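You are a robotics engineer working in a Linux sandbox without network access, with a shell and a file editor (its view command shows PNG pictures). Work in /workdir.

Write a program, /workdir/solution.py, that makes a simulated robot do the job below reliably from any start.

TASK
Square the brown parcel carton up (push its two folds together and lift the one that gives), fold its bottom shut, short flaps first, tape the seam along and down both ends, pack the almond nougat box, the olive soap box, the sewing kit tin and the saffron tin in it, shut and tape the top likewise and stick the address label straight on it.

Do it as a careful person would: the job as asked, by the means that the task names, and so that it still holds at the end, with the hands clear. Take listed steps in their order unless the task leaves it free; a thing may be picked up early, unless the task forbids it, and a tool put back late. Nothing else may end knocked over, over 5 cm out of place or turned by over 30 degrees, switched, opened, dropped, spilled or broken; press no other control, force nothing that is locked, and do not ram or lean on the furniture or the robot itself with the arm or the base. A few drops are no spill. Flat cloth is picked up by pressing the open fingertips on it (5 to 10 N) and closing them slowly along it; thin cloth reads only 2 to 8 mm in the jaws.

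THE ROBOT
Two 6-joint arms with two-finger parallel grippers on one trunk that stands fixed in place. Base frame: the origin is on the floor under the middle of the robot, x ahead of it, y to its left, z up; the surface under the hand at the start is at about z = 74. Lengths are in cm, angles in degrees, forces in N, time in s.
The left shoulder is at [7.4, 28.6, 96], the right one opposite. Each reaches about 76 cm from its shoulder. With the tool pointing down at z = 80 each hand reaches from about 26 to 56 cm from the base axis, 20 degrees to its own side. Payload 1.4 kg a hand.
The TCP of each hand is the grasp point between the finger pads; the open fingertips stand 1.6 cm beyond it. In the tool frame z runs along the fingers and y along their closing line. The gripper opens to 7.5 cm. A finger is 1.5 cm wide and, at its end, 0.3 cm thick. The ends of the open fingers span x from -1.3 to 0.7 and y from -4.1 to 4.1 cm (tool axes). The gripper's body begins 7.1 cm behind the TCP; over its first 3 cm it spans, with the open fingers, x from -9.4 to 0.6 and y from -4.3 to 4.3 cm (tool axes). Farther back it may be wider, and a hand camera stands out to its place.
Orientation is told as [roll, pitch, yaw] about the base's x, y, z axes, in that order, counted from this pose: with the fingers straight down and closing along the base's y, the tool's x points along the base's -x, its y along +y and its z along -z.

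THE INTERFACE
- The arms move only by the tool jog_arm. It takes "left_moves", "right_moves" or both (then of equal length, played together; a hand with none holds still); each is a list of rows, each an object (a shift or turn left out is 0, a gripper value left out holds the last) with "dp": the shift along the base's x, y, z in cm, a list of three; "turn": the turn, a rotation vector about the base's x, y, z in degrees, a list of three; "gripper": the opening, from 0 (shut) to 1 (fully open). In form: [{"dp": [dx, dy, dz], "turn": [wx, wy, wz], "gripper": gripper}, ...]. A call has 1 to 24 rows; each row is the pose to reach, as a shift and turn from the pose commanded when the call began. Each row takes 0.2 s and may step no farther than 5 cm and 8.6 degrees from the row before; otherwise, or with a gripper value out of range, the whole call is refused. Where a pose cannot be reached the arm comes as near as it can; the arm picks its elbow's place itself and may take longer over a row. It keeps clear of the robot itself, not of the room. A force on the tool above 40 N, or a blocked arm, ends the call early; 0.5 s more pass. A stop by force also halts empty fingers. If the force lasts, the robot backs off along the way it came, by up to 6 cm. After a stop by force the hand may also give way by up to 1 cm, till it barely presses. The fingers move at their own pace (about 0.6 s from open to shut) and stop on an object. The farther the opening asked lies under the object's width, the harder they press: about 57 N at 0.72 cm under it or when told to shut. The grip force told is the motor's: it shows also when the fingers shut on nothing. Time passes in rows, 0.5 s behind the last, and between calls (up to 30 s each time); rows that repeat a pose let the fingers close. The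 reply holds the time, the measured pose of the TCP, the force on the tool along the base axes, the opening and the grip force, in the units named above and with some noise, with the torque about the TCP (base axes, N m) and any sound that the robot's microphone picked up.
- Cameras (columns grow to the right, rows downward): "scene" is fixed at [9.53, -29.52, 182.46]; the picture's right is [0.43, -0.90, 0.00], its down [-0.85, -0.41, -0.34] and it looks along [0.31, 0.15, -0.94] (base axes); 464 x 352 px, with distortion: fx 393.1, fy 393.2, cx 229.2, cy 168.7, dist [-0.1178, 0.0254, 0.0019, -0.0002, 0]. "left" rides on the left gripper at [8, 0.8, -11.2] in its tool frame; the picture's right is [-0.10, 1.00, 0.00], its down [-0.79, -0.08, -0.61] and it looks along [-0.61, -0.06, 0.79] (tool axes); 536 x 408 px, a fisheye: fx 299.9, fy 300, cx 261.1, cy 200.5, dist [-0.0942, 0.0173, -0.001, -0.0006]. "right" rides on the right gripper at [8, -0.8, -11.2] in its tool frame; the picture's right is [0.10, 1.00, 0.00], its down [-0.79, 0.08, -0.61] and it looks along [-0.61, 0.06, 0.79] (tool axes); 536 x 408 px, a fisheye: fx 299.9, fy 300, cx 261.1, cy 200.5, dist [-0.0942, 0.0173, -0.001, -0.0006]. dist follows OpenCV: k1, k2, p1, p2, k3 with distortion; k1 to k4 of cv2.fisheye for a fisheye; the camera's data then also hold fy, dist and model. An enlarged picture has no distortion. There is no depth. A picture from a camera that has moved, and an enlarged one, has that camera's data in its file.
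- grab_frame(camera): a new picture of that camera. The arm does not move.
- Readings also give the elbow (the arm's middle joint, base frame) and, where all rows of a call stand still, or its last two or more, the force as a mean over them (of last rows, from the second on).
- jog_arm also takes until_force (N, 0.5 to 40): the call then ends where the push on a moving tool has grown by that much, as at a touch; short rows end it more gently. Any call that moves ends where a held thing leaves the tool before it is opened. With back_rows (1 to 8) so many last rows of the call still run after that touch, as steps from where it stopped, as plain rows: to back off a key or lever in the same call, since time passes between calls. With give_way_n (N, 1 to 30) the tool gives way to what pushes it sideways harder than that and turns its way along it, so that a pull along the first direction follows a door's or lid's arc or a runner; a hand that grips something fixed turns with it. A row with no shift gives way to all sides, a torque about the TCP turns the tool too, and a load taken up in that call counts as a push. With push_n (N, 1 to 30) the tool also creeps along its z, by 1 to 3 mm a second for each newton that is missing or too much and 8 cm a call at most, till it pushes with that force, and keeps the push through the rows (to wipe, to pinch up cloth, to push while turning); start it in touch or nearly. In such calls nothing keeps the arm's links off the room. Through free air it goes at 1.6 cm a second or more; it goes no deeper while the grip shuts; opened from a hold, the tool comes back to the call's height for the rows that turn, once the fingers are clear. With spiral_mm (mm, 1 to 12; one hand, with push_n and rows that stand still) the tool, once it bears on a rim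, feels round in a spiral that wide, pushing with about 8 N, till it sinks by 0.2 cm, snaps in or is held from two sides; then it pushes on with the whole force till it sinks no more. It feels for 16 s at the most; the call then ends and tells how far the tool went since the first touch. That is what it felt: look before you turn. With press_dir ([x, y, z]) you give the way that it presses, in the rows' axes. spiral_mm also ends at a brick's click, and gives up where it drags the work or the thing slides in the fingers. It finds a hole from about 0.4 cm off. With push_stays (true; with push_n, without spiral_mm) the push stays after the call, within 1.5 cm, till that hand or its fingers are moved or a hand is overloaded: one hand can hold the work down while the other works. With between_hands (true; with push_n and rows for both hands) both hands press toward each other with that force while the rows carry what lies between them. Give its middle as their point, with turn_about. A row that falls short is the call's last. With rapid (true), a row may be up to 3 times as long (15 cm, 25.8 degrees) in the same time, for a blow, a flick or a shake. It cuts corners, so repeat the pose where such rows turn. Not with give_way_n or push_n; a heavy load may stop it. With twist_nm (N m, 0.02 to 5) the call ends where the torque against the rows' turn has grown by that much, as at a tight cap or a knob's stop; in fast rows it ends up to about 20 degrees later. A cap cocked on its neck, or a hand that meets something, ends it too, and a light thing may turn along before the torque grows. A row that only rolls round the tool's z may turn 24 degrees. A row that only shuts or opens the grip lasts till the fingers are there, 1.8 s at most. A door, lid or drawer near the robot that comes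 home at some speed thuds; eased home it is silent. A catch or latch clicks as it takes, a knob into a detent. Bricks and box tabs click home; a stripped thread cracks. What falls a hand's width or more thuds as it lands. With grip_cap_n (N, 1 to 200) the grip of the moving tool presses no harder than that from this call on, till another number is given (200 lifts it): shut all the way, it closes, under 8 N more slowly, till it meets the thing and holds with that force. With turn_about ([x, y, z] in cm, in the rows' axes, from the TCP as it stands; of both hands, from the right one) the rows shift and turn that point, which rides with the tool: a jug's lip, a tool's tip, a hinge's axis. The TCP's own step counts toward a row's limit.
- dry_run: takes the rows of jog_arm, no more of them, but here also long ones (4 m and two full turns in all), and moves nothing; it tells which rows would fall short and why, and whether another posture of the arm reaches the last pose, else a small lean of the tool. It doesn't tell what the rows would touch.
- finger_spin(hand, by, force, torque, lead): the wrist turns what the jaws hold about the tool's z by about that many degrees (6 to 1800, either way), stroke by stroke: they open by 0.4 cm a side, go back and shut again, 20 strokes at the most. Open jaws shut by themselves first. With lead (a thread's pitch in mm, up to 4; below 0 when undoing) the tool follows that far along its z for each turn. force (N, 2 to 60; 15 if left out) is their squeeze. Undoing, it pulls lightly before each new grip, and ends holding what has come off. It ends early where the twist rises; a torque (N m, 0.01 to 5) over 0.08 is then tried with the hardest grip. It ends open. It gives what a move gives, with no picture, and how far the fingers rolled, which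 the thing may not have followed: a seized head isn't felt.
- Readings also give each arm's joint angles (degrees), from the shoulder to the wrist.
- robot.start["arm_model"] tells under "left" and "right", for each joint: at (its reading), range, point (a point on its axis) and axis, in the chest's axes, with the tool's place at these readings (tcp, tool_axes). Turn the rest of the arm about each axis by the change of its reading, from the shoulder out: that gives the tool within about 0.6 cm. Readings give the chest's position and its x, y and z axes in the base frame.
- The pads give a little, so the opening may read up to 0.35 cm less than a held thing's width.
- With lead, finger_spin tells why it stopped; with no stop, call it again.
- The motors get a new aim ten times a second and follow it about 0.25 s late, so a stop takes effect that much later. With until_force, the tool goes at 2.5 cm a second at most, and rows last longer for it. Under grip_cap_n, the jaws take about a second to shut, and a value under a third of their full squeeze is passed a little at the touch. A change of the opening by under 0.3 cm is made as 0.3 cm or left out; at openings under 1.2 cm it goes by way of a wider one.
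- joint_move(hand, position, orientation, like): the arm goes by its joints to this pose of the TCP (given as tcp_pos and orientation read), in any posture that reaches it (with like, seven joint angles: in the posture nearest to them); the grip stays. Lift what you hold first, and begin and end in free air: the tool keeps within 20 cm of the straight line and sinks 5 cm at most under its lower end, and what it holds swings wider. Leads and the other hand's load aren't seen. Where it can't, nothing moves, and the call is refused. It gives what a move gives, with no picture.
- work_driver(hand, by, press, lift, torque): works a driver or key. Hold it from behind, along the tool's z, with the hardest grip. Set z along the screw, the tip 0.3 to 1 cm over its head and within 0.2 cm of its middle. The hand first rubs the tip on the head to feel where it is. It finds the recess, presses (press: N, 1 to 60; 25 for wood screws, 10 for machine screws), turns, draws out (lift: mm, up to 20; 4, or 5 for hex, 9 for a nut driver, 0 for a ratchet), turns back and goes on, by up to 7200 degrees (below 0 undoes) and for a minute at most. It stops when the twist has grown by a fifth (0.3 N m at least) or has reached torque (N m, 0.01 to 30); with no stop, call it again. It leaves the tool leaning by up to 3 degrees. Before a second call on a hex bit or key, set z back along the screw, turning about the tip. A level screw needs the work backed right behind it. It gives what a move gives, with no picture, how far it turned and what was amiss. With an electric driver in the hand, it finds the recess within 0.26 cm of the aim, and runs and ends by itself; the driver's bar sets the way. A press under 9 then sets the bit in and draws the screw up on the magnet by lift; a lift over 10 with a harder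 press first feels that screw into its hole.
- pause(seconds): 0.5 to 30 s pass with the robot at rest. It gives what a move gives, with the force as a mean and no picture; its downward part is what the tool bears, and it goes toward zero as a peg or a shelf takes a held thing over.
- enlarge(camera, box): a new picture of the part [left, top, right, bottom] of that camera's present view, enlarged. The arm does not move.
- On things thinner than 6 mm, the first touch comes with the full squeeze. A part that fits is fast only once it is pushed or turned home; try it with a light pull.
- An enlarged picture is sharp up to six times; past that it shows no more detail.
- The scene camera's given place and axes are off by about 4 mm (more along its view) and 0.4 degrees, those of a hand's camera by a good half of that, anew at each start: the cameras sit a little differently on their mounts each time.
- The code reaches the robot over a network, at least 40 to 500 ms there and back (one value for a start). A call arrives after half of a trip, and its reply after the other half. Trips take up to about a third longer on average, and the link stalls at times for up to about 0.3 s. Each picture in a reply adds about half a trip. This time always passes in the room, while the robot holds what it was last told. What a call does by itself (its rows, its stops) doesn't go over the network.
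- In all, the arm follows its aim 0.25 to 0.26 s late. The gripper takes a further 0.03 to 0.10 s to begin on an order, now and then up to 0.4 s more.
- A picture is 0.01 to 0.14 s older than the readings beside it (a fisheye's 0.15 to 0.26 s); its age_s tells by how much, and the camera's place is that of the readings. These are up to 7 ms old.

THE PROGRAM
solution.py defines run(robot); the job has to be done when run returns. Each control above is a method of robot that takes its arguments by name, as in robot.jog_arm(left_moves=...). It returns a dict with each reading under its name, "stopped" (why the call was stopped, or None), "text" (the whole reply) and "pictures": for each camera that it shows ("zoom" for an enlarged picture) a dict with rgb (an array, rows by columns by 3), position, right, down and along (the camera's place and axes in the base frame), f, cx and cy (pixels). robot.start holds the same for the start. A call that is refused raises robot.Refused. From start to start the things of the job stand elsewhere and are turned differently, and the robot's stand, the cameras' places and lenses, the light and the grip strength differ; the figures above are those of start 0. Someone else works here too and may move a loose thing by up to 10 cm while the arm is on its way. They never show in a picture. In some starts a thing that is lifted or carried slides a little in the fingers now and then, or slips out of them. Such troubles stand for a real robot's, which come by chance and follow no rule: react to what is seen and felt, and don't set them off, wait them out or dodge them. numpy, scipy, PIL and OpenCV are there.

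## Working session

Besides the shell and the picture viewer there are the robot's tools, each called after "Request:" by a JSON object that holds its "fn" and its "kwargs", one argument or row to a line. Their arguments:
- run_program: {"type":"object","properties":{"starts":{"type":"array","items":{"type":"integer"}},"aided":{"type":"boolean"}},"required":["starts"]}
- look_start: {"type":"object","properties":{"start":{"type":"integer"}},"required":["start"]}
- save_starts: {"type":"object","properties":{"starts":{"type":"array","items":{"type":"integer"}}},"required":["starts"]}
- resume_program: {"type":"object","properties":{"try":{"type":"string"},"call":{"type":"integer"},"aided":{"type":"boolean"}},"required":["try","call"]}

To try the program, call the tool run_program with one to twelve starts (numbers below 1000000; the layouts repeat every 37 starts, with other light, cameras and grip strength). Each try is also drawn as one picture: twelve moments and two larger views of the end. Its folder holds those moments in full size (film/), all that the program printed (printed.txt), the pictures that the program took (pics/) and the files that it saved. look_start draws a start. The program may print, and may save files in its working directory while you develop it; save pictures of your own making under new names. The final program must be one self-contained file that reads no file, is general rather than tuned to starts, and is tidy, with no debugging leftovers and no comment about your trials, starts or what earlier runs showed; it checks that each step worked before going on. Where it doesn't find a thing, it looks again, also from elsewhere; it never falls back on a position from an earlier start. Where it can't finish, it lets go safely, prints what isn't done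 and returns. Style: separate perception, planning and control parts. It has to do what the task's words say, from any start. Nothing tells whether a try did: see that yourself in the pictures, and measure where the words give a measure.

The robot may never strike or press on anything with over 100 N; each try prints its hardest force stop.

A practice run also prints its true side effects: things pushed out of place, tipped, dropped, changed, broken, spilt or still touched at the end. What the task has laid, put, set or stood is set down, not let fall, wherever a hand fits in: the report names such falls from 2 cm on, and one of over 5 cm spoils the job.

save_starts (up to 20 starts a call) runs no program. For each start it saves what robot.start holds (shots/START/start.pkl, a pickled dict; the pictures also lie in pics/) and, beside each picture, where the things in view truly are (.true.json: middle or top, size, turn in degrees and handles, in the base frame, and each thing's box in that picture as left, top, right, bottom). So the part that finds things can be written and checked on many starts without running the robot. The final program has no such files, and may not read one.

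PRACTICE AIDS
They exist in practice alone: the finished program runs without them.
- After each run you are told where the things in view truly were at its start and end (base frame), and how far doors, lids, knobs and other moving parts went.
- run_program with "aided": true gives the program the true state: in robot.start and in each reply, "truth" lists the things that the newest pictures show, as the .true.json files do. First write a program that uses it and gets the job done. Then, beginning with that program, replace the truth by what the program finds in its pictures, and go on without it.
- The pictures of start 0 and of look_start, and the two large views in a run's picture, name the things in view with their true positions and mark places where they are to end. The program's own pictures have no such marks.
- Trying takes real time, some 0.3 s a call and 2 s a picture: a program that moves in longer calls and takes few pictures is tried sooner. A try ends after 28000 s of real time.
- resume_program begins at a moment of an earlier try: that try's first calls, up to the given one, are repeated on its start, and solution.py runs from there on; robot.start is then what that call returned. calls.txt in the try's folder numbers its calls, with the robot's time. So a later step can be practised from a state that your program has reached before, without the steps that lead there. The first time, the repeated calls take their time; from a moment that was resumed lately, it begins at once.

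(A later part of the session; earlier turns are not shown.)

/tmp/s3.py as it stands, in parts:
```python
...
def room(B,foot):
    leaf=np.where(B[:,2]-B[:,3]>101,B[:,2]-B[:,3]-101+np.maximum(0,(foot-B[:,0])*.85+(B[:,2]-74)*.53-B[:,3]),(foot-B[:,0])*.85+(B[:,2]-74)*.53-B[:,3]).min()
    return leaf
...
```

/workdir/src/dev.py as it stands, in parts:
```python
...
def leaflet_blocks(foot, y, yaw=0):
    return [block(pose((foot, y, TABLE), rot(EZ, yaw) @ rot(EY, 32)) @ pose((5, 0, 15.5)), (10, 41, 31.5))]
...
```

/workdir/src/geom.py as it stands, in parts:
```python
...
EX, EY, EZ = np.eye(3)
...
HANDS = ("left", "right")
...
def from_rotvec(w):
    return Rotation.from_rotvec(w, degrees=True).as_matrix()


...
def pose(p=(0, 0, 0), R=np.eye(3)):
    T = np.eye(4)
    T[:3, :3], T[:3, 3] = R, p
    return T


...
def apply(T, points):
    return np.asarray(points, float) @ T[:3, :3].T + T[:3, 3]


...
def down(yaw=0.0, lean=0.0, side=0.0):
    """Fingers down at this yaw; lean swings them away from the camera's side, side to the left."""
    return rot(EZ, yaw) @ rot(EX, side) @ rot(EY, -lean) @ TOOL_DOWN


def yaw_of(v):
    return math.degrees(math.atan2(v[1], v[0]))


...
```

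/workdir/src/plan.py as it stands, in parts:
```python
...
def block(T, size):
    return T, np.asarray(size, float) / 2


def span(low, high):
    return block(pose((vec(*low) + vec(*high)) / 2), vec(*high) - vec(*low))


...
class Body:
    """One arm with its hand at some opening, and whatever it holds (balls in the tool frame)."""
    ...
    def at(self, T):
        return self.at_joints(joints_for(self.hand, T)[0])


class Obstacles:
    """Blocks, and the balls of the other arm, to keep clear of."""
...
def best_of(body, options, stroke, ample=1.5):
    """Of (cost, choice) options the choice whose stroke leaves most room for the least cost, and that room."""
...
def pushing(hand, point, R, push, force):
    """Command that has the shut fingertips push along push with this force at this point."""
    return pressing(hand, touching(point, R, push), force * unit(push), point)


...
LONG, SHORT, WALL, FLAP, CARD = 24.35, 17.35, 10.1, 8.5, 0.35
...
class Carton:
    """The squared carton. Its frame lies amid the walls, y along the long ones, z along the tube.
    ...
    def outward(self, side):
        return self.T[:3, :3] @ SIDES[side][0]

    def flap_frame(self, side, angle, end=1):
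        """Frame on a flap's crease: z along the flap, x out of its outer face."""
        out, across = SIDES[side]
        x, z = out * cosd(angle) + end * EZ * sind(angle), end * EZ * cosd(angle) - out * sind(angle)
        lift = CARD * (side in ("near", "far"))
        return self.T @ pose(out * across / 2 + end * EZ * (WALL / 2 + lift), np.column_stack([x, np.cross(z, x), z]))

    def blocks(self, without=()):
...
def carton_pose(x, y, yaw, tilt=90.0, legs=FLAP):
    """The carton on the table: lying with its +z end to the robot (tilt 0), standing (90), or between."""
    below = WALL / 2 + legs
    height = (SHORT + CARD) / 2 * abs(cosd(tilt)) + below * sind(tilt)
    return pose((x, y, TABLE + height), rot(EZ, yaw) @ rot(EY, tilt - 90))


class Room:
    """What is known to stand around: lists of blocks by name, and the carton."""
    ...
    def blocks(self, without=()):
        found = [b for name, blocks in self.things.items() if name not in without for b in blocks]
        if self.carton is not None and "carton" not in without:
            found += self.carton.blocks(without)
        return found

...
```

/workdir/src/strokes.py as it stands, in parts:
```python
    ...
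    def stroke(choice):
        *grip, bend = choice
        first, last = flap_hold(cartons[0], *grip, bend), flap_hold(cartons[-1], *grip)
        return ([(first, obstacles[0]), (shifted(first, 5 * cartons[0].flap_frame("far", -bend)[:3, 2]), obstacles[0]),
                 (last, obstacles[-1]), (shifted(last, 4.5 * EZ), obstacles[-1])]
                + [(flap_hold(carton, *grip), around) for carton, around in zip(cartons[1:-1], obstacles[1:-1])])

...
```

View /workdir/start0/pics/000_scene.png

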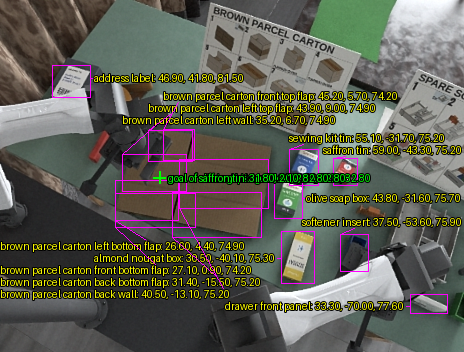

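```bash
cd /workdir; ls runs/084_start7; cat runs/084_start7/printed.txt; tail -25 runs/084_start7/solution.py; for r in 055 056; do echo == $r; sed -n '/^def run/,$p' runs/${r}_start7/solution.py; cat runs/${r}_start7/printed.txt | cut -c1-220; done
```

```text
calls.txt
film
film.png
log.pkl
pics
printed.txt
solution.py
grip right [-25, 0, -1] 15 2.2324870586968935
0.3
[25] pinched L [42.3, 7.8, 83.1] R [42.5, -16.6, 83.0] sq 78.6 tilt 4 | tips [ 25.3  29.  106.8] [32.4 -4.  93.3] F [0. 0. 1.] [-0.  0.  1.]
[27] up L [44.8, 8.9, 89.4] R [38.9, -14.7, 89.6] sq 78.3 tilt 33 | tips [ 25.3  29.  106.8] [ 37.7  -1.5 102.5] F [2. 0. 0.] [-0. -2. -2.]
[29] up L [47.8, 8.8, 90.9] R [35.8, -12.4, 91.0] sq 78.3 tilt 65 | tips [ 25.3  29.  106.8] [ 44.1  -2.8 104.5] F [0. 0. 1.] [-2. -2. -2.]
[31] up L [50.3, 7.9, 88.1] R [32.9, -9.2, 88.2] sq 78.3 tilt 90 | tips [ 25.3  29.  106.8] [47.9 -6.6 99.1] F [-0.  1.  1.] [0. 0. 0.]
[33] down L [50.5, 7.8, 87.6] R [33.1, -9.2, 87.6] sq 78.5 tilt 90 | tips [ 25.3  29.  106.8] [47.8 -6.4 98.5] F [1. 0. 1.] [2. 1. 6.]
[36] off L [50.5, 7.8, 87.6] R [33.1, -9.2, 87.6] sq 78.5 tilt 90 | tips [ 25.3  29.  106.8] [ 47.6  -6.6 102.5] F [1. 1. 0.] [-4. -2. -3.]
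[37]  {'right wall': 78, 'left wall': 78} [43.1, 0.3, 92.1] -136.0
    path = [(p0, start[2]), (np.r_[0.7 * p0[:2] + 0.3 * p1[:2], top], start[2]), (np.r_[p1[:2], top], end[2]), (p1 + 3 * EZ, end[2]), (p1, end[2])]
    def command(hand, R, middle, yaw, force, out=0.0):
        inward = MIRROR[hand] * heading(yaw + 90)
        point = middle - inward * (LONG / 2 + 0.1 + out)
        return pressing(hand, touching(point, turned(hand, R, yaw), inward), force * inward + 0.6 * (force > 0) * EZ, point)
    axes = {}
    for hand in HANDS:
        A, B = room.around(first), room.around(last)
        def stroke(R):
            return [(command(hand, R, *path[0], 0, 3), A), (command(hand, R, *path[0], 0), A), (command(hand, R, *path[-1], 0), B),
                    (command(hand, R, *path[2], 0), B), (command(hand, R, *path[-1], 0, 3), B)]
        axes[hand], spare = best_of(Body(hand, tips=False), tool_options(start[2] / 2, 10, MIRROR[hand] * 55), stroke, 1.2)
        print(hand, spare, axes[hand][:, 2])
    both = lambda *a: {hand: command(hand, axes[hand], *a) for hand in HANDS}
    arms.travel(both(*path[0], 0, 3), grip=dict.fromkeys(HANDS, 0))
    arms.move(together([both(*path[0], 0), both(*path[0], 15)]), step=1.2, turn=3, grip_cap_n=200); boxrep(arms, 'pinched')
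    arms.move(together([both(*p, 15) for p in path[1:3]]), step=1.2, hold=3); boxrep(arms, 'hang')
    arms.move(together([both(*p, 15) for p in path[3:]]), step=1.0); boxrep(arms, 'laid')
    arms.move(together([both(*path[-1], 0), both(*path[-1], 0, 3)]), step=1.2, turn=3); boxrep(arms, 'free')
    room.carton = Carton(carton_pose(*end, 0), 0, 90)
N0=21
AIM0= {'left': [[-1.0, 0.0, 0.0, 34.0], [-0.0, 0.939693, -0.34202, 24.0], [0.0, -0.34202, -0.939693, 96.0], [0.0, 0.0, 0.0, 1.0]], 'right': [[-0.961262, -0.0, 0.275637, 41.711621], [-0.089739, 0.945519, -0.312956, -33.546252], [-0.26062, -0.325568, -0.908891, 97.358887], [0.0, 0.0, 0.0, 1.0]]}
def run(robot):
    a=Arms(robot,room7()); st=(42.35,-4.8,1,0); a.room.carton=Carton(carton_pose(*st))
    stand_up(a,st,(41,-1,-45,90),FLAP)
== 055
def run(robot):
    a=begin(robot)
    import time
    jgo(a,*[shifted(sg(h,40,7,lean=30),(0,0,1)) for h in HANDS])
    def fold(t1,n=0):
        play(a,[[sg(h,t,5.5,F=6*(t>65)) for h in HANDS] for t in range(60,t1+1,10)],step=3,hold=2); rep(a,f'to {t1}')
        t=time.time()
        for i in range(n): a.call('pause',seconds=30)
        if n: a.look('scene'); angles(a,f'held {time.time()-t:.0f}')
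        play(a,[[sg(h,t) for h in HANDS] for t in range(t1,49,-20)],step=3,hold=1); a.look('scene'); angles(a,'back')
    fold(130); fold(150); fold(150,1); fold(150,2)
[74] to 130 | l [39.8  6.2 89.6] e[ 0.4 -2.   0.7] r[-4. -2. -1.] F[ 1. -4.  2.] o0.0 | r [ 40.1 -12.   90.1] e[0.7 2.  1. ] r[ 4. -2.  1.] F[0. 4. 3.] o0.0
[75]  {'left b': 153.2, 'right b': 142.4, 'left wall': 87.8, 'right wall': 87.8} [40.4, -2.9, 92.1] -90.0
[77] back {'right b': 75.9, 'left b': 81.7, 'left wall': 87.7, 'right wall': 87.7} None None
[78] to 150 | l [39.8  7.1 88.8] e[ 0.3 -3.   0.9] r[-6. -2. -2.] F[ 2. -7.  4.] o0.0 | r [ 40.  -13.4  88.8] e[0.6 2.4 0.7] r[ 4. -2.  1.] F[1. 6. 3.] o0.0
[79]  {'left b': 161.6, 'right b': 164.0, 'right wall': 87.6, 'left wall': 87.6} [40.4, -2.7, 92.1] -91.0
[81] back {'left b': 100.9, 'right b': 101.5, 'left wall': 87.7, 'right wall': 87.7} None None
[82] to 150 | l [39.6  7.3 88.8] e[ 0.1 -2.8  0.8] r[-5. -2. -1.] F[ 1. -7.  3.] o0.0 | r [ 39.9 -13.2  89. ] e[0.4 2.5 0.9] r[ 5. -2.  1.] F[1. 5. 4.] o0.0
[83]  {'left b': 162.3, 'right b': 163.5, 'left wall': 87.2, 'right wall': 87.2} [40.5, -2.5, 92.1] -91.0
[85] held 43 {'left b': 162.0, 'right b': 163.2, 'left wall': 87.2, 'right wall': 87.2} [40.5, -2.5, 92.1] -91.0
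[87] back {'left b': 110.1, 'right b': 110.2, 'left wall': 87.6, 'right wall': 87.6} None None
[88] to 150 | l [39.6  7.2 88.6] e[ 0.1 -2.9  0.7] r[-5. -1. -1.] F[ 2. -7.  3.] o0.0 | r [ 39.9 -13.2  88.8] e[0.4 2.6 0.7] r[ 5. -1.  1.] F[1. 6. 3.] o0.0
[89]  {'left b': 162.1, 'right b': 163.6, 'right wall': 87.8, 'left wall': 87.8} [40.6, -2.5, 92.1] -91.0
[92] held 85 {'left b': 161.8, 'right b': 163.2, 'right wall': 87.8, 'left wall': 87.8} [40.6, -2.5, 92.1] -91.0
[94] back {'left b': 98.9, 'right b': 99.7, 'left wall': 87.8, 'right wall': 87.8} None None
== 056
def run(robot):
    a=begin(robot)
    up=lambda T,z=6: shifted(T,(0,0,z))
    a.move(**{h:pose(a.aim[h][:3,3]+vec(0,-3*MIRROR[h],8),down(90*MIRROR[h],45)) for h in HANDS})
    jgo(a,up(lg('left',-20),5),up(lg('right',-20),4.5))
    play(a,[[lg(h,-20) for h in HANDS]]); rep(a,'at long')
    play(a,[[lg(h,t,F=2+t/25) for h in HANDS] for t in range(0,46,9)],step=2); rep(a,'45')
    play(a,[[lg(h,t,F=2+t/16) for h in HANDS] for t in range(54,91,9)],step=2,hold=5); rep(a,'90')
    play(a,[[lg(h,t) for h in HANDS] for t in (70,50,30,15)],step=3,hold=0)
    a.move(left=shifted(a.aim['left'],(0,14,5)),right=shifted(a.aim['right'],(0,-8,5))); rep(a,'off')
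    jgo(a,None,hold(-6,8),grip={'right':7.5}); rep(a,'above')
    a.move(right=hold(-6,3,6),step=1.5); a.move(right=hold(-6,.8,12),grip={'right':4.5},step=1,hold=3); rep(a,'held'); a.look('right')
    a.move(right=hold(-6,.8,17),step=1,hold=3); rep(a,'held')
[97] at long | l [ 29.3  -2.9 101.4] e[ 0.7 -0.9  2.1] r[-4. -2. -1.] F[ 3. -1.  7.] o0.0 | r [ 51.7  -3.6 100.8] e[0.8 0.2 1.7] r[ 1. -3.  0.] F[5. 2. 5.] o0.0
[98]  {'left b': 98.8, 'right b': 99.6, 'left wall': 90.4, 'right wall': 90.4} [40.7, -3.4, 92.1] -91.0
[99] 45 | l [34.7 -2.3 99.1] e[-1.6 -1.   1.8] r[-4.  1. -3.] F[-0. -1.  3.] o0.0 | r [46.1 -3.8 99.4] e[3.3 0.5 2.9] r[ 3. -9. -2.] F[6. 1. 5.] o0.0
[100]  {'back b': 31.0, 'front b': 42.8, 'left b': 98.8, 'right b': 99.6, 'left wall': 88.1, 'right wall': 88.1} [40.4, -3.1, 92.1] -92.0
[101] 90 | l [36.3 -2.2 94.6] e[ 0.2 -2.1  3.8] r[-7. -2. -2.] F[-0. -2.  9.] o0.0 | r [44.  -3.9 94.5] e[2.4 1.7 3.7] r[ 7. -7.  0.] F[2. 1. 6.] o0.0
[102]  {'back b': 90.5, 'front b': 90.5, 'left b': 98.8, 'right b': 99.6, 'left wall': 88.0, 'right wall': 88.0} [40.3, -3.1, 92.1] -92.0
[104] off | l [ 32.   11.9 104.1] e[-0.1 -0.1 -0.6] r[1. 1. 0.] F[ 0. -0.  0.] o0.0 | r [ 47.5 -11.8 103.9] e[-0.1  0.1 -0.6] r[-0.  0. -0.] F[ 4.  2. -0.] o0.0
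[105]  {'back b': 47.5, 'right b': 99.6, 'left b': 98.8, 'front b': 47.7, 'right wall': 88.0, 'left wall': 88.0} [40.4, -3.1, 92.1] -92.0
[106] above | l [ 32.   12.  104.2] e[-0.1 -0.  -0.5] r[1. 1. 0.] F[ 0. -1. -2.] o0.0 | r [ 40.5 -10.4 101.2] e[-0.  -0.2 -0.3] r[-0.  0. -0.] F[-3. -1. -3.] o7.45
[107]  {'right b': 99.6, 'back b': 47.5, 'front b': 47.7, 'right wall': 88.0, 'left b': 98.8, 'left wall': 88.0} [40.4, -3.1, 92.1] -92.0
[109] held | l [ 32.   12.  104.2] e[-0.1 -0.  -0.5] r[1. 1. 0.] F[ 0. -0. -1.] o0.0 | r [ 40.4 -10.7  94.5] e[1.9 1.7 3.9] r[ 6. -7.  1.] F[ 0. -1. 14.] o5.91
[110]  {'right b': 99.6, 'right wall': 88.0, 'back b': 90.3, 'front b': 90.5, 'left b': 98.8, 'left wall': 88.0} [40.4, -3.1, 92.1] -92.0
[112] held | l [ 32.   12.  104.2] e[-0.1 -0.  -0.5] r[1. 1. 0.] F[-0.  0.  0.] o0.0 | r [ 40.3 -10.7  94.4] e[2.7 2.6 5.2] r[ 9. -9.  1.] F[-1. -0. 18.] o5.91
[113]  {'right b': 99.6, 'right wall': 88.0, 'back b': 90.5, 'front b': 90.5, 'left b': 98.8, 'left wall': 88.0} [40.4, -3.1, 92.1] -92.0
```

```bash
cd /workdir; for r in 057 063 064 066 067 070 071 078; do echo == $r; sed -n '/^def run/,$p' runs/${r}_start7/solution.py; cat runs/${r}_start7/printed.txt | cut -c1-170 | head -14; done
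```

```text
== 057
def run(robot):
    a=begin(robot)
    g=vec(39.4,24.8,76.9)
    jgo(a,pose(g+12*EZ,down(0,0)),None,grip={'left':6},grip_cap_n=200)
    a.move(left=pose(g,down(0,0)),hold=2); a.show('at',['left'])
    a.grip('left',0,hold=5,grip_cap_n=10); print(a.state['left_opening'],a.state['left_gripper_force'])
    def G(z,lean,x=39.4): return pressing('left',pose((x,24.8,z),down(0,lean)),vec(0,0,np.interp(z,(90,100),(2,4))))
    def r(t): a.look('scene'); a.show(t,['left']); gtruth(a)
    a.move(left=[G(82,0),G(90,5)],step=1.5,hold=1); r('90')
    a.move(left=[G(97,10),G(103,20)],step=1.5,hold=1); r('103')
    a.move(left=[G(106,50)],step=1.5,turn=4,hold=3); r('50'); a.look('left')
    a.move(left=[G(108,85)],step=1.5,turn=4,hold=3); r('85'); a.look('left')
    a.grip('left',0,hold=3,grip_cap_n=200); r('clamped')
[112] at | l [39.4 24.7 77. ] e[ 0.  -0.1  0.1] r[-0. -0.  0.] F[ 2. -1. -0.] o6.04
2.24 8.5
[115] 90 | l [39.6 24.7 89.6] e[ 0.1 -0.1 -0.8] r[-1.  0.  0.] F[ 5.  1. -2.] o2.2
 {'centre': [48.8, 25.8, 83.9], 'size': [30.7, 12.5, 5.8], 'yaw': -6.0, 'tilt': 31, 'foot_top_z': [73.3, 94.5], 'handles': [[40.7, 24.8, 88.8]]}
[117] 103 | l [ 39.2  24.7 102.6] e[-0.7 -0.  -1.4] r[-0.  4.  0.] F[ 0. -0. -4.] o2.2
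 {'centre': [41.2, 26.5, 90.8], 'size': [30.7, 12.5, 5.8], 'yaw': -5.0, 'tilt': 83, 'foot_top_z': [75.2, 106.3], 'handles': [[39.9, 24.9, 100.0]]}
[119] 50 | l [ 39.3  24.6 105.6] e[-1.3 -0.1 -2.7] r[ 0.  7. -0.] F[ 1.  0. -3.] o2.2
 {'centre': [42.2, 26.9, 93.7], 'size': [30.7, 12.5, 5.8], 'yaw': 10.0, 'tilt': 79, 'foot_top_z': [77.8, 109.6], 'handles': [[40.2, 24.8, 102.8]]}
[122] 85 | l [ 39.4  24.7 107.4] e[-0.4 -0.1 -4.4] r[ 2.  9. -0.] F[ 1.  0. -2.] o2.2
 {'centre': [42.8, 27.4, 95.4], 'size': [30.7, 12.5, 5.8], 'yaw': 20.0, 'tilt': 78, 'foot_top_z': [79.3, 111.5], 'handles': [[40.7, 25.0, 104.3]]}
[125] clamped | l [ 39.4  24.6 107.5] e[-0.3 -0.1 -4.3] r[ 1.  8. -0.] F[ 1. -0. -2.] o2.19
 {'centre': [42.9, 27.4, 95.5], 'size': [30.7, 12.5, 5.8], 'yaw': 20.0, 'tilt': 77, 'foot_top_z': [79.4, 111.6], 'handles': [[40.8, 24.9, 104.4]]}
== 063
def run(robot):
    a=begin(robot); g=g57
    def st(tag):
        a.look('scene'); 
        try: G=gun_true(a); print('  true roller',np.round(apply(G,ROLLER),1),np.round(G[:3,0],2),a.truth()['inside']['top'])
        except KeyError: pass
        grep(a,tag,g)
    cmd=lambda r,ga,F=(0,0,0): gcmd(gun_at2(r,ga),F,g)
    for ga,F in ((-50,4),(-70,5),(-70,8)):
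        a.move(left=cmd((40.3,14,87),ga),hold=0)
        a.move(left=cmd((40.3,10.25,87),ga,(0,-F,0)),step=1,hold=3); st('wall')
        a.move(left=cmd((40.3,10.25,89.5),ga,(0,-F,0)),step=.7,hold=1); st('up')
        a.move(left=cmd((40.3,13.5,90),ga),step=1,hold=1); a.zoom_at((40,11,89),9)
  true roller [40.3 10.3 88.4] [-0.01 -0.8  -0.59] [40.4, -3.1, 92.1]
[131] wall roller [39.5  9.5 87.9] X [-0.02 -0.79 -0.62] F [0.8, 4.5, -3.8] M [0.74, 0.03, -0.1] 2.19 
  true roller [40.2 10.3 90.3] [-0.01 -0.8  -0.59] [40.4, -3.1, 92.1]
[133] up roller [39.6  9.6 89.7] X [-0.02 -0.78 -0.62] F [1.1, 3.1, -4.9] M [0.89, -0.05, 0.03] 2.19 
  true roller [39.7 10.3 88.2] [-0.02 -0.96 -0.29] [40.4, -3.1, 92.1]
[139] wall roller [38.6  9.2 87.7] X [-0.04 -0.95 -0.32] F [-0.6, 4.7, -5.0] M [0.63, -0.03, -0.11] 2.19 
  true roller [39.9 10.3 90.3] [-0.02 -0.96 -0.28] [40.4, -3.1, 92.1]
[141] up roller [38.9  9.2 89.9] X [-0.04 -0.95 -0.31] F [-0.8, 3.5, -5.5] M [0.74, -0.08, -0.03] 2.19 
  true roller [39.3 10.3 88.7] [-0.03 -0.96 -0.26] [40.4, -3.1, 92.1]
[146] wall roller [38.   9.1 88.1] X [-0.06 -0.95 -0.3 ] F [-0.4, 7.1, -2.3] M [0.69, 0.03, -0.26] 2.19 
  true roller [40.  10.3 90.9] [-0.01 -0.96 -0.26] [40.4, -3.1, 92.1]
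[148] up roller [38.7  9.1 90.2] X [-0.04 -0.95 -0.31] F [-0.4, 6.8, -6.4] M [0.88, -0.04, -0.03] 2.19 
== 064
def run(robot):
    a=begin(robot); g=g57
    def st(tag):
        a.look('scene'); 
        try: G=gun_true(a); print('  true roller',np.round(apply(G,ROLLER),1),np.round(G[:3,0],2),a.truth()['inside']['top'])
        except KeyError: pass
        grep(a,tag,g); angles(a)
    cmd=lambda r,ga,F=(0,0,0): gcmd(gun_at2(r,ga),F,g)
    a.move(left=[cmd((40.3,12,93),-45),cmd((40.3,10,96),-40)],step=1.5,hold=2); st('over'); a.zoom_at((40,9,92),10)
    a.move(left=[cmd((40.3,0,95.3),-30)],step=1.5,hold=2); st('air'); a.zoom_at((40,5,93),12); hzoom(a,'right',(40.5,0,94),8)
    a.move(left=[cmd((40.3,-1,94.15),-25,(0,0,-5))],step=1,hold=2); st('down'); a.zoom_at((40,5,93),12)
    a.move(right=[hold(-10,3),hold(-24,8)],hold=2); st('right off'); a.zoom_at((40,0,93),16)
  true roller [40.4 10.5 96.1] [ 0.   -0.67 -0.74] [40.4, -3.1, 92.1]
[138] over roller [40.3  9.9 95.8] X [-0.   -0.65 -0.76] F [-0.2, 0.1, -5.3] M [0.33, 0.0, 0.01] 2.19 
[138]  {'right b': 99.6, 'right wall': 88.0, 'back b': 90.5, 'front b': 90.5, 'left b': 98.8} [40.4, -3.1, 92.1] -92.0
  true roller [40.2  1.2 94.9] [ 0.   -0.5  -0.87] [40.4, -3.1, 92.1]
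[142] air roller [40.2 -0.  95.4] X [ 0.01 -0.5  -0.86] F [-0.2, 1.2, -5.3] M [0.16, -0.02, -0.04] 2.19 
[142]  {'right b': 99.6, 'right wall': 88.0, 'back b': 90.5, 'front b': 90.5, 'left b': 98.8} [40.4, -3.1, 92.1] -92.0
  true roller [40.2  0.4 94. ] [ 0.   -0.41 -0.91] [40.4, -3.1, 92.1]
[146] down roller [40.  -0.8 94.1] X [-0.   -0.42 -0.91] F [-0.4, 2.2, -0.5] M [-0.49, 0.04, -0.07] 2.19 
[146]  {'right b': 99.6, 'right wall': 88.0, 'back b': 90.5, 'front b': 90.5, 'left b': 98.8} [40.4, -3.1, 92.1] -92.0
  !! out of reach right -2.2 [ -7.  19.  76.  90.  55. -98.]
  !! SHORT call 148 10 2.4
  true roller [40.1  0.4 94. ] [-0.01 -0.41 -0.91] [40.4, -3.2, 92.1]
[149] right off roller [40.  -0.8 94.1] X [-0.   -0.42 -0.91] F [-1.3, 2.7, -0.1] M [-0.52, 0.13, -0.07] 2.19 
[149]  {'right wall': 87.7, 'right b': 99.6, 'back b': 90.3, 'left b': 98.8, 'front b': 90.5, 'left wall': 87.7} [40.4, -3.2, 92.1] -92.0
== 066
def run(robot):
    a=begin(robot); g=g57
    def st(tag):
        a.look('scene'); 
        try: G=gun_true(a); print('  true roller',np.round(apply(G,ROLLER),1),np.round(G[:3,0],2),a.truth()['inside']['top'])
        except KeyError: pass
        grep(a,tag,g); angles(a)
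    cmd=lambda r,ga,F=(0,0,0): gcmd(gun_at2(r,ga),F,g)
    for r in ((40,-13,97),(40,-13,100),(40,-8,102),(40,0,102),(40,12,100)):
        a.move(left=cmd(r,-25),step=2,hold=1); print(r,a.state['text'][:0], a.state.get('sound'), [k for k in a.state if 'sound' in k or 'heard' in k]); a.zoom_at((40,-8,95),16)
    st('away')
    R=down(30,15,0)
    jgo(a,None,tip((53,-14,97),R),grip={'right':0})
    a.move(right=[tip((52,-14,89),R)],hold=1)
    a.move(right=[tip((45,-12.5,89),R),tip((39,-9,89),R)],step=1.5,hold=1); st('pushed'); a.zoom_at((38,0,93),22)
(40, -13, 97)  None []
(40, -13, 100)  None []
(40, -8, 102)  None ['heard']
(40, 0, 102)  None ['heard']
(40, 12, 100)  None ['heard']
  true roller [ 39.9  12.1 100.1] [-0.01 -0.44 -0.9 ] [40.4, -3.2, 92.1]
[172] away roller [40.  11.8 99.9] X [-0.   -0.43 -0.9 ] F [1.2, -1.1, -2.3] M [0.12, 0.07, 0.04] 2.19 
[172]  {'right wall': 87.7, 'right b': 99.6, 'left b': 98.7, 'left wall': 87.7} [40.4, -3.2, 92.1] -92.0
  !! out of reach right -4.7 [ 19.  59.  14.  92.  87. -11.]
  true roller [ 39.9  12.1 100.1] [-0.01 -0.44 -0.9 ] [34.4, 3.3, 92.1]
[176] pushed roller [40.  11.8 99.9] X [-0.   -0.43 -0.9 ] F [1.3, -1.1, -1.3] M [0.16, 0.02, 0.07] 2.19 
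[176]  {'right wall': 87.7, 'right b': 99.6, 'back b': 90.2, 'front b': 90.4, 'left b': 98.7} [34.4, 3.3, 92.1] -112.0
== 067
def run(robot):
    a=begin(robot); g=g57
    def st(tag):
        a.look('scene'); 
        try: G=gun_true(a); print('  true roller',np.round(apply(G,ROLLER),1),np.round(G[:3,0],2))
        except KeyError: pass
        grep(a,tag,g); angles(a); print(a.state.pop('heard',''))
    cmd=lambda r,ga,F=(0,0,0): gcmd(gun_at2(r,ga),F,g)
    R=down(40,25,0)
    a.move(left=cmd((48,22,100),-45),right=[tip((42,-10,90),R),tip((40,-10,98),R),tip((25,11,98),R),tip((25.5,13,90),R)],hold=1)
    a.move(right=[tip((35.5,11,90),R)],step=1.5,hold=1)
    a.move(right=[tip((33,11.5,91),R),tip((32,10,99),R),tip((40,-22,97),down(10,25))]); st('pushed'); a.zoom_at((38,0,93),22)
    T=a.truth(); print({k:t['centre'] for k,t in T.items() if 'wall' in k or 'flap' in k})
  true roller [ 48.3  22.  100.8] [ 0.   -0.74 -0.67]
[181] pushed roller [47.9 21.9 99.8] X [-0.   -0.7  -0.71] F [-1.6, -1.6, -5.2] M [0.41, 0.03, 0.09] 2.19 
[181]  {'right wall': 87.7, 'right b': 99.6, 'back b': 90.2, 'front b': 90.4, 'left b': 98.7} [40.7, 0.6, 92.1] -125.0

{'right wall': [33.4, -9.6, 87.6], 'right bottom flap': [36.0, -6.3, 91.6], 'back bottom flap': [43.8, -2.5, 92.7], 'back wall': [47.4, -5.0, 87.6], 'right top flap': [33
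== 070
def run(robot):
    a=begin(robot); g=g57
    c=vec(40.4,.3,92.9); t=heading(-125); n=heading(-35)
    def st(tag):
        print(tag,'HEARD',a.state.pop('heard',''))
        a.look('scene'); 
        try: G=gun_true(a); r=apply(G,ROLLER)-c; print('  true roller s,n,z',np.round([r@t,r@n,r[2]],1),'gamma',round(-math.degrees(math.asin(G[:3,0]@t))),a.truth()['right wall']['centre'],a.state['left_ft_force'])
        except KeyError: pass
    def cmd(s,z,ga,Ft=0,Fz=0): return gcmd(gun_at(c+(s+.5)*t+z*EZ,t,ga),Ft*t+Fz*EZ,g)
    jgo(a,None,pose((38,-36,92),down(50,50)))
    a.move(left=[cmd(-8,6,-20),cmd(6,4,10)],hold=0); st('above')
    a.move(left=[cmd(6,1.25,10,0,-4),cmd(11.5,1.25,20,0,-4)],step=1,hold=2); st('top')
    a.move(left=[cmd(12.35+1.25*sind(u),1.25*cosd(u),20+u/3.5,0,-3*cosd(u)) for u in (0,30,60,90)],step=.7,hold=2); st('corner'); a.zoom_at(c+12*t,10)
    a.move(left=[cmd(12.6,-2,48),cmd(11,-5,48)],step=.7,hold=2); st('wall'); a.zoom_at(c+12*t,10); hzoom(a,'right',c+12*t-3*EZ,10)
    a.move(left=[cmd(14,-5,48)],step=.7,hold=2); st('off'); a.zoom_at(c+12*t,10); hzoom(a,'right',c+12*t-3*EZ,10)
above HEARD 
  true roller s,n,z [6.4 0.1 4.4] gamma 10 [33.4, -9.6, 87.6] [-2.7, 4.9, -12.5]
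top HEARD rip
  true roller s,n,z [10.8  0.3  1.2] gamma 22 [33.6, -9.8, 87.6] [0.3, 2.6, -2.5]
  !! out of reach left -6.0 [ 89.  54.  14.  54. 156. -14.]
  !! SHORT call 189 23 4.0
corner HEARD 
  true roller s,n,z [14.2  1.1 -0.4] gamma 40 [33.6, -9.7, 87.6] [0.4, -2.4, -2.3]
  !! out of reach left -3.7 [ 89.  55.  14.  53. 156. -15.]
wall HEARD 
  true roller s,n,z [11.9  1.  -5.4] gamma 42 [34.4, -8.3, 87.6] [-0.1, -4.1, -2.2]
off HEARD 
  true roller s,n,z [14.1  1.2 -4.9] gamma 42 [34.4, -8.3, 87.6] [-0.3, 3.7, -4.9]
== 071
def run(robot):
    a=begin(robot); g=g57
    c=vec(40.4,.3,92.9); t=heading(-125); n=heading(-35)
    def st(tag,z=True):
        a.look('scene'); 
        try: G=gun_true(a); r=apply(G,ROLLER)-c; print(a.n,tag,'s,n,z',np.round([r@t,r@n,r[2]],1),'gamma',round(-math.degrees(math.asin(G[:3,0]@t))),a.state['left_ft_force'])
        except KeyError: pass
        if z: hzoom(a,'right',c-7*t+EZ,9)
    def cmd(s,z,ga,Ft=0,Fz=0): return gcmd(gun_at(c+(s+.5)*t+z*EZ,t,ga),Ft*t+Fz*EZ,g)
    jgo(a,None,pose((45,-14,90),down(80,35)),grip={'right':7.5})
    a.move(left=[cmd(-11,6,-20),cmd(-11,3,0)],hold=0); st('above',0)
    a.move(left=[cmd(-11,1.25,0,0,-2)],step=1,hold=2); st('2N')
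    a.move(left=[cmd(-11,1.25,0,0,-5)],step=1,hold=2); st('5N')
    a.move(left=[cmd(-8.5,1.25,0,0,-5)],step=1,hold=2); st('roll')
    for ga in (10,20,30,40):
        a.move(left=[cmd(-8.5,1.25,ga,0,-5)],step=1,turn=4,hold=2); st(f'g{ga}',ga in (20,40))
    a.move(left=[cmd(-6,1.25,40,0,-5)],step=1,hold=2); st('roll')
    a.move(left=[cmd(-5,4,40)],step=1,hold=2); st('lift')
186 above s,n,z [-9.8 -0.1  3.6] gamma -3 [5.1, -1.8, 1.8]
188 2N s,n,z [-10.3  -0.7   1.2] gamma -2 [-2.7, 0.9, -6.9]
  HEARD 190 rip
191 5N s,n,z [-10.2  -0.7   1.2] gamma -2 [-1.3, 0.9, -1.5]
194 roll s,n,z [-8.7 -0.6  1.2] gamma -1 [1.1, 0.4, 2.3]
  HEARD 196 rip
197 g10 s,n,z [-8.  -0.1  1.2] gamma 9 [1.1, -0.1, 2.4]
199 g20 s,n,z [-7.6 -0.1  1.2] gamma 19 [1.1, -0.2, 2.5]
202 g30 s,n,z [-7.6  0.2  1.2] gamma 29 [0.1, 0.2, 0.3]
204 g40 s,n,z [-7.6  0.8  1.2] gamma 40 [0.0, 2.1, 0.1]
  HEARD 206 rip
207 roll s,n,z [-5.9  0.5  1.2] gamma 41 [-0.2, 2.9, -1.6]
210 lift s,n,z [-4.4  1.1  4. ] gamma 41 [-1.1, 4.2, -6.9]
== 078
def run(robot):
    a=begin(robot); g=g57
    G0=pose((49.4,26.5,76.9))
    Gt=lambda t,up=0,back=0: shifted(turn_about(apply(G0,(15.3,0,-2.9)),EY,t)@G0,(-back,0,up))
    def r(t): a.look('scene'); a.show(t,['left']); gtruth(a)
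    T=gcmd(Gt(75,5,8),g=g)
    jgo(a,shifted(T,(0,0,5)),turn=5,step=3); a.move(left=T,hold=2)
    a.move(left=gcmd(Gt(62,0,2),F=(0,0,-4),g=g),step=1.5,turn=4,hold=2); r('touch')
    def cmd(t,lean,F=1.5):
        p=apply(Gt(t,0,2),g[:3,3])
        return pressing('left',pose(p,down(0,lean)),vec(0,0,-F))
    a.move(left=[cmd(t,l) for t,l in((55,92),(48,80))],step=1.5,turn=4,hold=1,grip={'left':0},grip_cap_n=18); r('48')
    a.move(left=[cmd(t,l) for t,l in((42,55),(35,30))],step=1.5,turn=4,hold=1); r('35')
    a.move(left=[cmd(t,l,0) for t,l in((28,10),(20,0))],step=1.5,turn=4,hold=1); r('20')
    a.move(left=[cmd(t,0,0) for t in(10,5,0)],step=1.5,hold=2); r('0'); a.look('left')
    if a.truth().get('red tape gun',{}).get('tilt',0)>30: return
    a.grip('left',6,hold=2); a.move(left=shifted(a.aim['left'],(0,0,15)),hold=1); r('off')
[187] touch | l [51.4 24.8 99.5] e[-0.  -0.1  0.6] r[-2. -1. -0.] F[0. 0. 2.] o2.19
 {'centre': [57.7, 26.4, 88.5], 'size': [30.7, 12.5, 5.8], 'yaw': -3.0, 'tilt': 64, 'foot_top_z': [73.4, 103.5], 'handles': [[53.5, 24.9, 96.9]]}
[189] 48 | l [45.8 24.4 97. ] e[ 0.7 -0.5  2. ] r[-3. -4. -1.] F[-1.  0.  1.] o2.2
 {'centre': [54.3, 26.2, 87.3], 'size': [30.7, 12.5, 5.8], 'yaw': 1.0, 'tilt': 50, 'foot_top_z': [73.4, 101.3], 'handles': [[48.1, 24.4, 94.4]]}
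[191] 35 | l [40.9 25.1 91.4] e[0.3 0.2 0. ] r[ 0. -1.  1.] F[-1.  0. -1.] o2.19
 {'centre': [51.1, 26.6, 84.4], 'size': [30.7, 12.5, 5.8], 'yaw': -3.0, 'tilt': 32, 'foot_top_z': [73.6, 95.1], 'handles': [[43.0, 25.3, 89.2]]}
[193] 20 | l [37.7 24.8 85.8] e[0.6 0.  0.1] r[ 0. -2.  1.] F[-0.  0. -1.] o2.19
 {'centre': [49.1, 26.0, 81.1], 'size': [30.7, 12.5, 5.8], 'yaw': -4.0, 'tilt': 18, 'foot_top_z': [73.7, 88.6], 'handles': [[40.1, 24.9, 84.0]]}
[195] 0 | l [35.2 24.8 77.4] e[0.5 0.  1.1] r[ 0. -1.  0.] F[-0.  0.  6.] o2.19
 {'centre': [47.2, 25.9, 77.3], 'size': [30.7, 12.5, 5.8], 'yaw': -4.0, 'tilt': 5, 'foot_top_z': [72.9, 81.6], 'handles': [[37.8, 24.9, 76.4]]}
[199] off | l [34.7 25.  91.2] e[ 0.   0.2 -0.1] r[0. 0. 0.] F[ 3.  0. -1.] o5.99
 {'centre': [46.9, 25.9, 76.9], 'size': [30.7, 12.5, 5.8], 'yaw': -4.0, 'tilt': 0, 'foot_top_z': [74.0, 79.8], 'handles': [[37.4, 24.9, 76.9]]}
```

```bash
cd /workdir; cat /tmp/s3.py; cat /tmp/lib2.py; cat /tmp/lay.py; sed -n '/^def run/,$p' runs/042_start7/solution.py
```

```text
exec(open('/workdir/src/geom.py').read()); exec(open('/workdir/src/e_gun.py').read())
np.set_printoptions(suppress=True,linewidth=200)
HAND=np.array([(-4.4,0,-16.6,3.7),(-4.4,0,-12,3.7),(-1,3,-8.5,2.2),(-1,-3,-8.5,2.2),(-7.5,3,-8.5,2.2),(-7.5,-3,-8.5,2.2),(-.3,0,.5,1.4),(-2,0,-3.5,2.5),(8,0,-12,2.8),(3,0,-13,1.5)])
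GUN=np.array([(x,-1.7,0,1.8) for x in (-14,-11,-8,-5)]+[(3.7+2.8*cosd(u),.9+2.8*sind(u),0,2.9) for u in range(0,360,60)])
def balls(T,B): return np.c_[apply(T,B[:,:3]),B[:,3]]
def arm(h,T):
    q,m=joints_for(h,T); f=arm_frames(h,q)
    return np.vstack([balls(f[1],np.array([(0,0,z,4.2) for z in (0,7,14,20,26.4)])),balls(f[2],np.array([(x,0,6,3.7) for x in (3,7,11,15,20,24.5)])),balls(f[4],np.array([(0,0,0,3.7)])),balls(T,HAND)]),m
def gap(A,B): return (np.linalg.norm(A[:,None,:3]-B[None,:,:3],axis=2)-A[:,None,3]-B[None,:,3]).min()
def grip(L,k): return pose((14.1-L,-1.7,0),rot(EY,90-k))
def room(B,foot):
    leaf=np.where(B[:,2]-B[:,3]>101,B[:,2]-B[:,3]-101+np.maximum(0,(foot-B[:,0])*.85+(B[:,2]-74)*.53-B[:,3]),(foot-B[:,0])*.85+(B[:,2]-74)*.53-B[:,3]).min()
    return leaf
def beam(B):
    d=np.hypot(np.maximum(B[:,0]-15.5,0),np.maximum(B[:,2]-85,0))-B[:,3]; return d.min()
def evaluate(X,Y,hd,L,k,top,foot,g2=45):
    t=heading(hd); n=heading(hd+90); c=vec(X,Y,top); g=grip(L,k)
    P1=[(-13.6,-4.5,-50),(-13.6,0,-45),(-4,1.25,-25)]; P2=[(4,1.25,0),(12.35,1.25,20),(13.6,-.5,g2),(13.6,-4.5,g2)]
    out={}
    def left(P):
        r=[]
        for s,z,ga in P:
            G=gun_at(c+s*t+z*EZ,t,ga); A,m=arm('left',G@g); r.append((A,balls(G,GUN),m))
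        return r
    l1,l2=left(P1),left(P2)
    out['r1']=min(r[2] for r in l1)/4; out['r2']=min(r[2] for r in l2)/4
    out['leaf']=min(room(np.vstack(r[:2]),foot) for r in l1); out['beam']=min(beam(np.vstack([r[0][11:],r[1]])) for r in l2)
    B2=np.vstack([np.vstack(r[:2]) for r in l2]); best=(-99,)
    for s in (-2,3,7):
      for yaw,lean,side in ((90,45,0),(70,45,15),(50,35,35),(20,20,50),(110,45,0),(80,60,0)):
        R=down(yaw,lean,side); p=c+6.5*n+s*t; A,m=arm('right',pose(p-R@vec(-.3,0,1.6),R))
        best=max(best,(min(gap(A[:-4],B2),gap(A[-2:],B2),m/4),s,yaw,lean,side))
    out['arms']=best[0]
    return min(out.values()),{k:round(float(v),1) for k,v in out.items()},best[1:]
if __name__=='__main__':
  for L,k in ((26.8,70),(24,70),(24,90),(24,105)):
    for top in (92.9,84.8):
      for (foot,edge,Ymax) in ((56,17,-4),(58,18,6),(70,27,3),(78,36,-2)):
        res=[]
        for hd in (-125,-135,-145,-155,-165):
          for X in np.arange(max(edge+11,31),foot-14,3):
            for Y in (Ymax-4,Ymax):
              res.append((evaluate(X,Y,hd,L,k,top,foot),hd,int(X),Y))
        res.sort(key=lambda r:-r[0][0]); r=res[0]; print(L,k,top,(foot,edge,Ymax),r[1:],round(r[0][0],1),r[0][1:])
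for f in ('geom','camera','plan','control','dev'): exec(open(f'/workdir/src/{f}.py').read())
import json,glob,time
def load(p):
    d=json.load(open(p[:-4]+'.json')); d['rgb']=cv2.imread(p)[...,::-1].copy(); return Camera(d)
import json,glob,numpy as np
for s in range(37):
    T={}
    for f in glob.glob(f'/workdir/shots/{s}/pics/*.true.json'):
        for t in json.load(open(f))['things']: T[t['name']]=t
    if 'brown parcel carton' in T:
        c=T['brown parcel carton']; yaw=c['yaw']+90; P=np.array(c['centre'][:2])
    else:
        c=T['brown parcel carton inside']; yaw=c['yaw']+90; P=np.array(c['top'][:2])+4.5*np.array([np.cos(np.radians(yaw)),np.sin(np.radians(yaw))])
    L=P+12*np.array([-np.sin(np.radians(yaw)),np.cos(np.radians(yaw))])
    g=T.get('red tape gun',{}).get('centre',[np.nan]*2); l=T.get('address label',{}).get('centre',[np.nan]*2)
    G=[T[k]['centre'][:2] for k in ('almond nougat box','olive soap box','sewing kit tin','saffron tin') if k in T]
    print(s,f'L {L[0]:.0f},{L[1]:.0f} y{yaw:.0f} gun {g[0]:.0f},{g[1]:.0f} lab {l[0]:.0f},{l[1]:.0f} |',' '.join(f'{x:.0f},{y:.0f}' for x,y in G))
def run(robot):
    a=begin(robot)
    X=42; YL=11.5; YE=2
    play(a,[sq(X,YL,YE,t,f) for t,f in ((27,20),(33,10),(40,6),(50,4))]+[sq(X,YL,YE,t,3 if t<90 else 1.5,np.interp(t,(80,100),(0,3))) for t in range(55,101,5)],step=2); rep(a,'100')
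    A=a.aim['left']
    a.move(left=[shifted(A,(0,4,2)),shifted(A,(-2,9,10)),pose((34,YE+22,96),down(0,0,-20))],hold=0); rep(a,'left off')
    a.move(right=[sq(X,YE,YE,t,0,3)[1] for t in range(105,166,5)],step=2,hold=2); rep(a,'165')
    a.move(right=[sq(X,YE,YE,t,0,0)[1] for t in range(160,79,-10)],step=2,hold=1); rep(a,'80')
    a.move(right=shifted(a.aim['right'],(0,-8,6)),hold=1); rep(a,'off')
    a.call('pause',seconds=10); rep(a,'10 s')
```

```bash
cd /workdir; cat >> src/strokes.py <<'EOF'


def slanted(toward, lean, skew, yaw):
    """Fingers at this yaw, tipped from straight down toward a level direction (lean) and across it (skew)."""
    return from_rotvec(lean * np.cross(toward, EZ) + skew * np.asarray(toward)) @ down(yaw)


def slanted_options(toward, lean, leans=(0, -12, 12, 25), skews=(0, -15, 15, -30, 30)):
    return [(abs(dl) / 60 + abs(skew) / 60, slanted(toward, lean + dl, skew, yaw))
            for dl in leans for skew in skews for yaw in range(-180, 180, 15)]


def plan_pair(options, stroke, blocks, ample=1.5):
    """A choice for each hand such that their strokes, run together, leave room; blocks go with the strokes' steps."""
    plans = []
    for order in (HANDS, HANDS[::-1]):
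        chosen, least, balls = {}, ample, [None] * len(blocks)
        for hand in order:
            body, around = Body(hand, tips=False), [Obstacles(*pair) for pair in zip(blocks, balls)]
            chosen[hand], spare = best_of(body, options[hand], lambda c: list(zip(stroke(hand, c), around)), ample)
            least, balls = min(least, spare), [body.at(T) for T in stroke(hand, chosen[hand])]
        plans.append((chosen, least))
        if least >= ample:
            break
    return max(plans, key=lambda plan: plan[1])


def on_flap(hand, carton, side, angle, radius, R, force=0.0, out=0.0):
    """Command that has the shut fingertips push on the outer face of a flap."""
    frame = carton.flap_frame(side, angle)
    return pushing(hand, apply(frame, (CARD / 2 + out, 0, radius)), R, -frame[:3, 0], force)


def plan_fold(room, sides, last, radius, lean):
    """Tool orientations with which the hands fold these two flaps in to the last angle."""
    carton = room.carton
    steps = [(0, 2.5), (45, 0), (90, 0)] + [(last, 0)] * (last > 90)
    options = {hand: slanted_options(-carton.outward(side), lean) for hand, side in sides.items()}
    return plan_pair(options, lambda hand, R: [on_flap(hand, carton, sides[hand], angle, radius, R, out=out) for angle, out in steps],
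                     [room.blocks(sides.values())] * len(steps))
EOF
cat > /tmp/lib3.py <<'EOF'
exec(open('/tmp/lib2.py').read()); exec(open('/workdir/src/strokes.py').read())
def mkroom(edge,foot,gy,curtain=None):
    r=Room(); r.things.update(wall=[span((-40,(curtain or gy+27),60),(120,90,170))],leaflet=leaflet_blocks(foot,gy-30),gun=[block(pose((edge+22,gy,76.9)),(30.7,12.5,5.8))],feeder=[block(pose((edge+26,gy+16,77.7)),(16,12,7.6))],goods=[span((edge,gy-80,74),(foot,gy-50,77.6))])
    return r
CASES=[(17,56,16),(18,58,32),(26.5,72,26.5),(22,61,22),(36,78,16),(34,76,30)]
def desc(h,R): 
    z=R[:,2]; return f"{h[0]}: tilt {math.degrees(math.acos(-z[2])):.0f} to {yaw_of(z):.0f} cam {yaw_of(R[:,0]):.0f}"
EOF
cat > /tmp/t.py <<'EOF'
exec(open('/tmp/lib3.py').read())
for edge,foot,gy in CASES:
  r=mkroom(edge,foot,gy)
  for legs in (8.5,.7):
    r.carton=Carton(carton_pose(max(edge+15,35),gy-24,-45,90,legs),0,0 if legs>1 else 90); t=time.time()
    a,m=plan_fold(r,dict(left='left',right='right'),150 if legs>1 else 135,5.5,20)
    r.carton.upper.update(left=95,right=95)
    b,m2=plan_fold(r,dict(left='near',right='far'),90,5.8,35)
    print(edge,foot,gy,legs,'short',round(m,1),*[desc(h,a[h]) for h in HANDS],'| long',round(m2,1),*[desc(h,b[h]) for h in HANDS],round(time.time()-t,1))
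EOF
python3 /tmp/t.py
```

```text
17 56 16 8.5 short 0.2 l: tilt 35 to -110 cam -104 r: tilt 8 to 45 cam -150 | long 1.5 l: tilt 35 to -45 cam 20 r: tilt 46 to 94 cam 110 2.9
17 56 16 0.7 short 1.3 l: tilt 25 to -98 cam 58 r: tilt 32 to 45 cam -135 | long 1.5 l: tilt 35 to -45 cam 20 r: tilt 38 to 112 cam 85 1.5
18 58 32 8.5 short 0.2 l: tilt 17 to -73 cam 59 r: tilt 32 to 45 cam -135 | long 1.4 l: tilt 35 to -45 cam 33 r: tilt 38 to 112 cam 103 2.8
18 58 32 0.7 short 0.6 l: tilt 8 to -135 cam 60 r: tilt 35 to 70 cam -122 | long 1.5 l: tilt 35 to -45 cam 33 r: tilt 38 to 112 cam 103 2.6
26.5 72 26.5 8.5 short 0.2 l: tilt 17 to -73 cam 44 r: tilt 32 to 45 cam -135 | long 1.5 l: tilt 35 to -45 cam 33 r: tilt 46 to 94 cam 110 3.8
26.5 72 26.5 0.7 short 1.3 l: tilt 25 to -98 cam 58 r: tilt 32 to 45 cam -135 | long 1.5 l: tilt 35 to -45 cam 33 r: tilt 27 to 102 cam 105 1.9
22 61 22 8.5 short 0.2 l: tilt 17 to -73 cam 59 r: tilt 32 to 45 cam -135 | long 1.5 l: tilt 35 to -45 cam 33 r: tilt 46 to 94 cam 110 3.1
22 61 22 0.7 short 1.3 l: tilt 25 to -98 cam 58 r: tilt 32 to 45 cam -135 | long 1.5 l: tilt 35 to -45 cam 33 r: tilt 38 to 112 cam 85 1.8
36 78 16 8.5 short -2.8 l: tilt 31 to -60 cam -94 r: tilt 20 to 45 cam -135 | long -1.8 l: tilt 35 to -45 cam 33 r: tilt 38 to 82 cam 73 4.7
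36 78 16 0.7 short -1.1 l: tilt 31 to -60 cam 56 r: tilt 32 to 45 cam -135 | long 1.5 l: tilt 35 to -45 cam -160 r: tilt 38 to 82 cam -53 4.3
34 76 30 8.5 short -0.5 l: tilt 31 to -60 cam 71 r: tilt 32 to 45 cam -135 | long -0.9 l: tilt 35 to -45 cam 45 r: tilt 38 to 82 cam 92 4.8
34 76 30 0.7 short -0.1 l: tilt 36 to -79 cam 70 r: tilt 32 to 45 cam -135 | long 1.5 l: tilt 35 to -45 cam -160 r: tilt 38 to 82 cam -53 3.3
```

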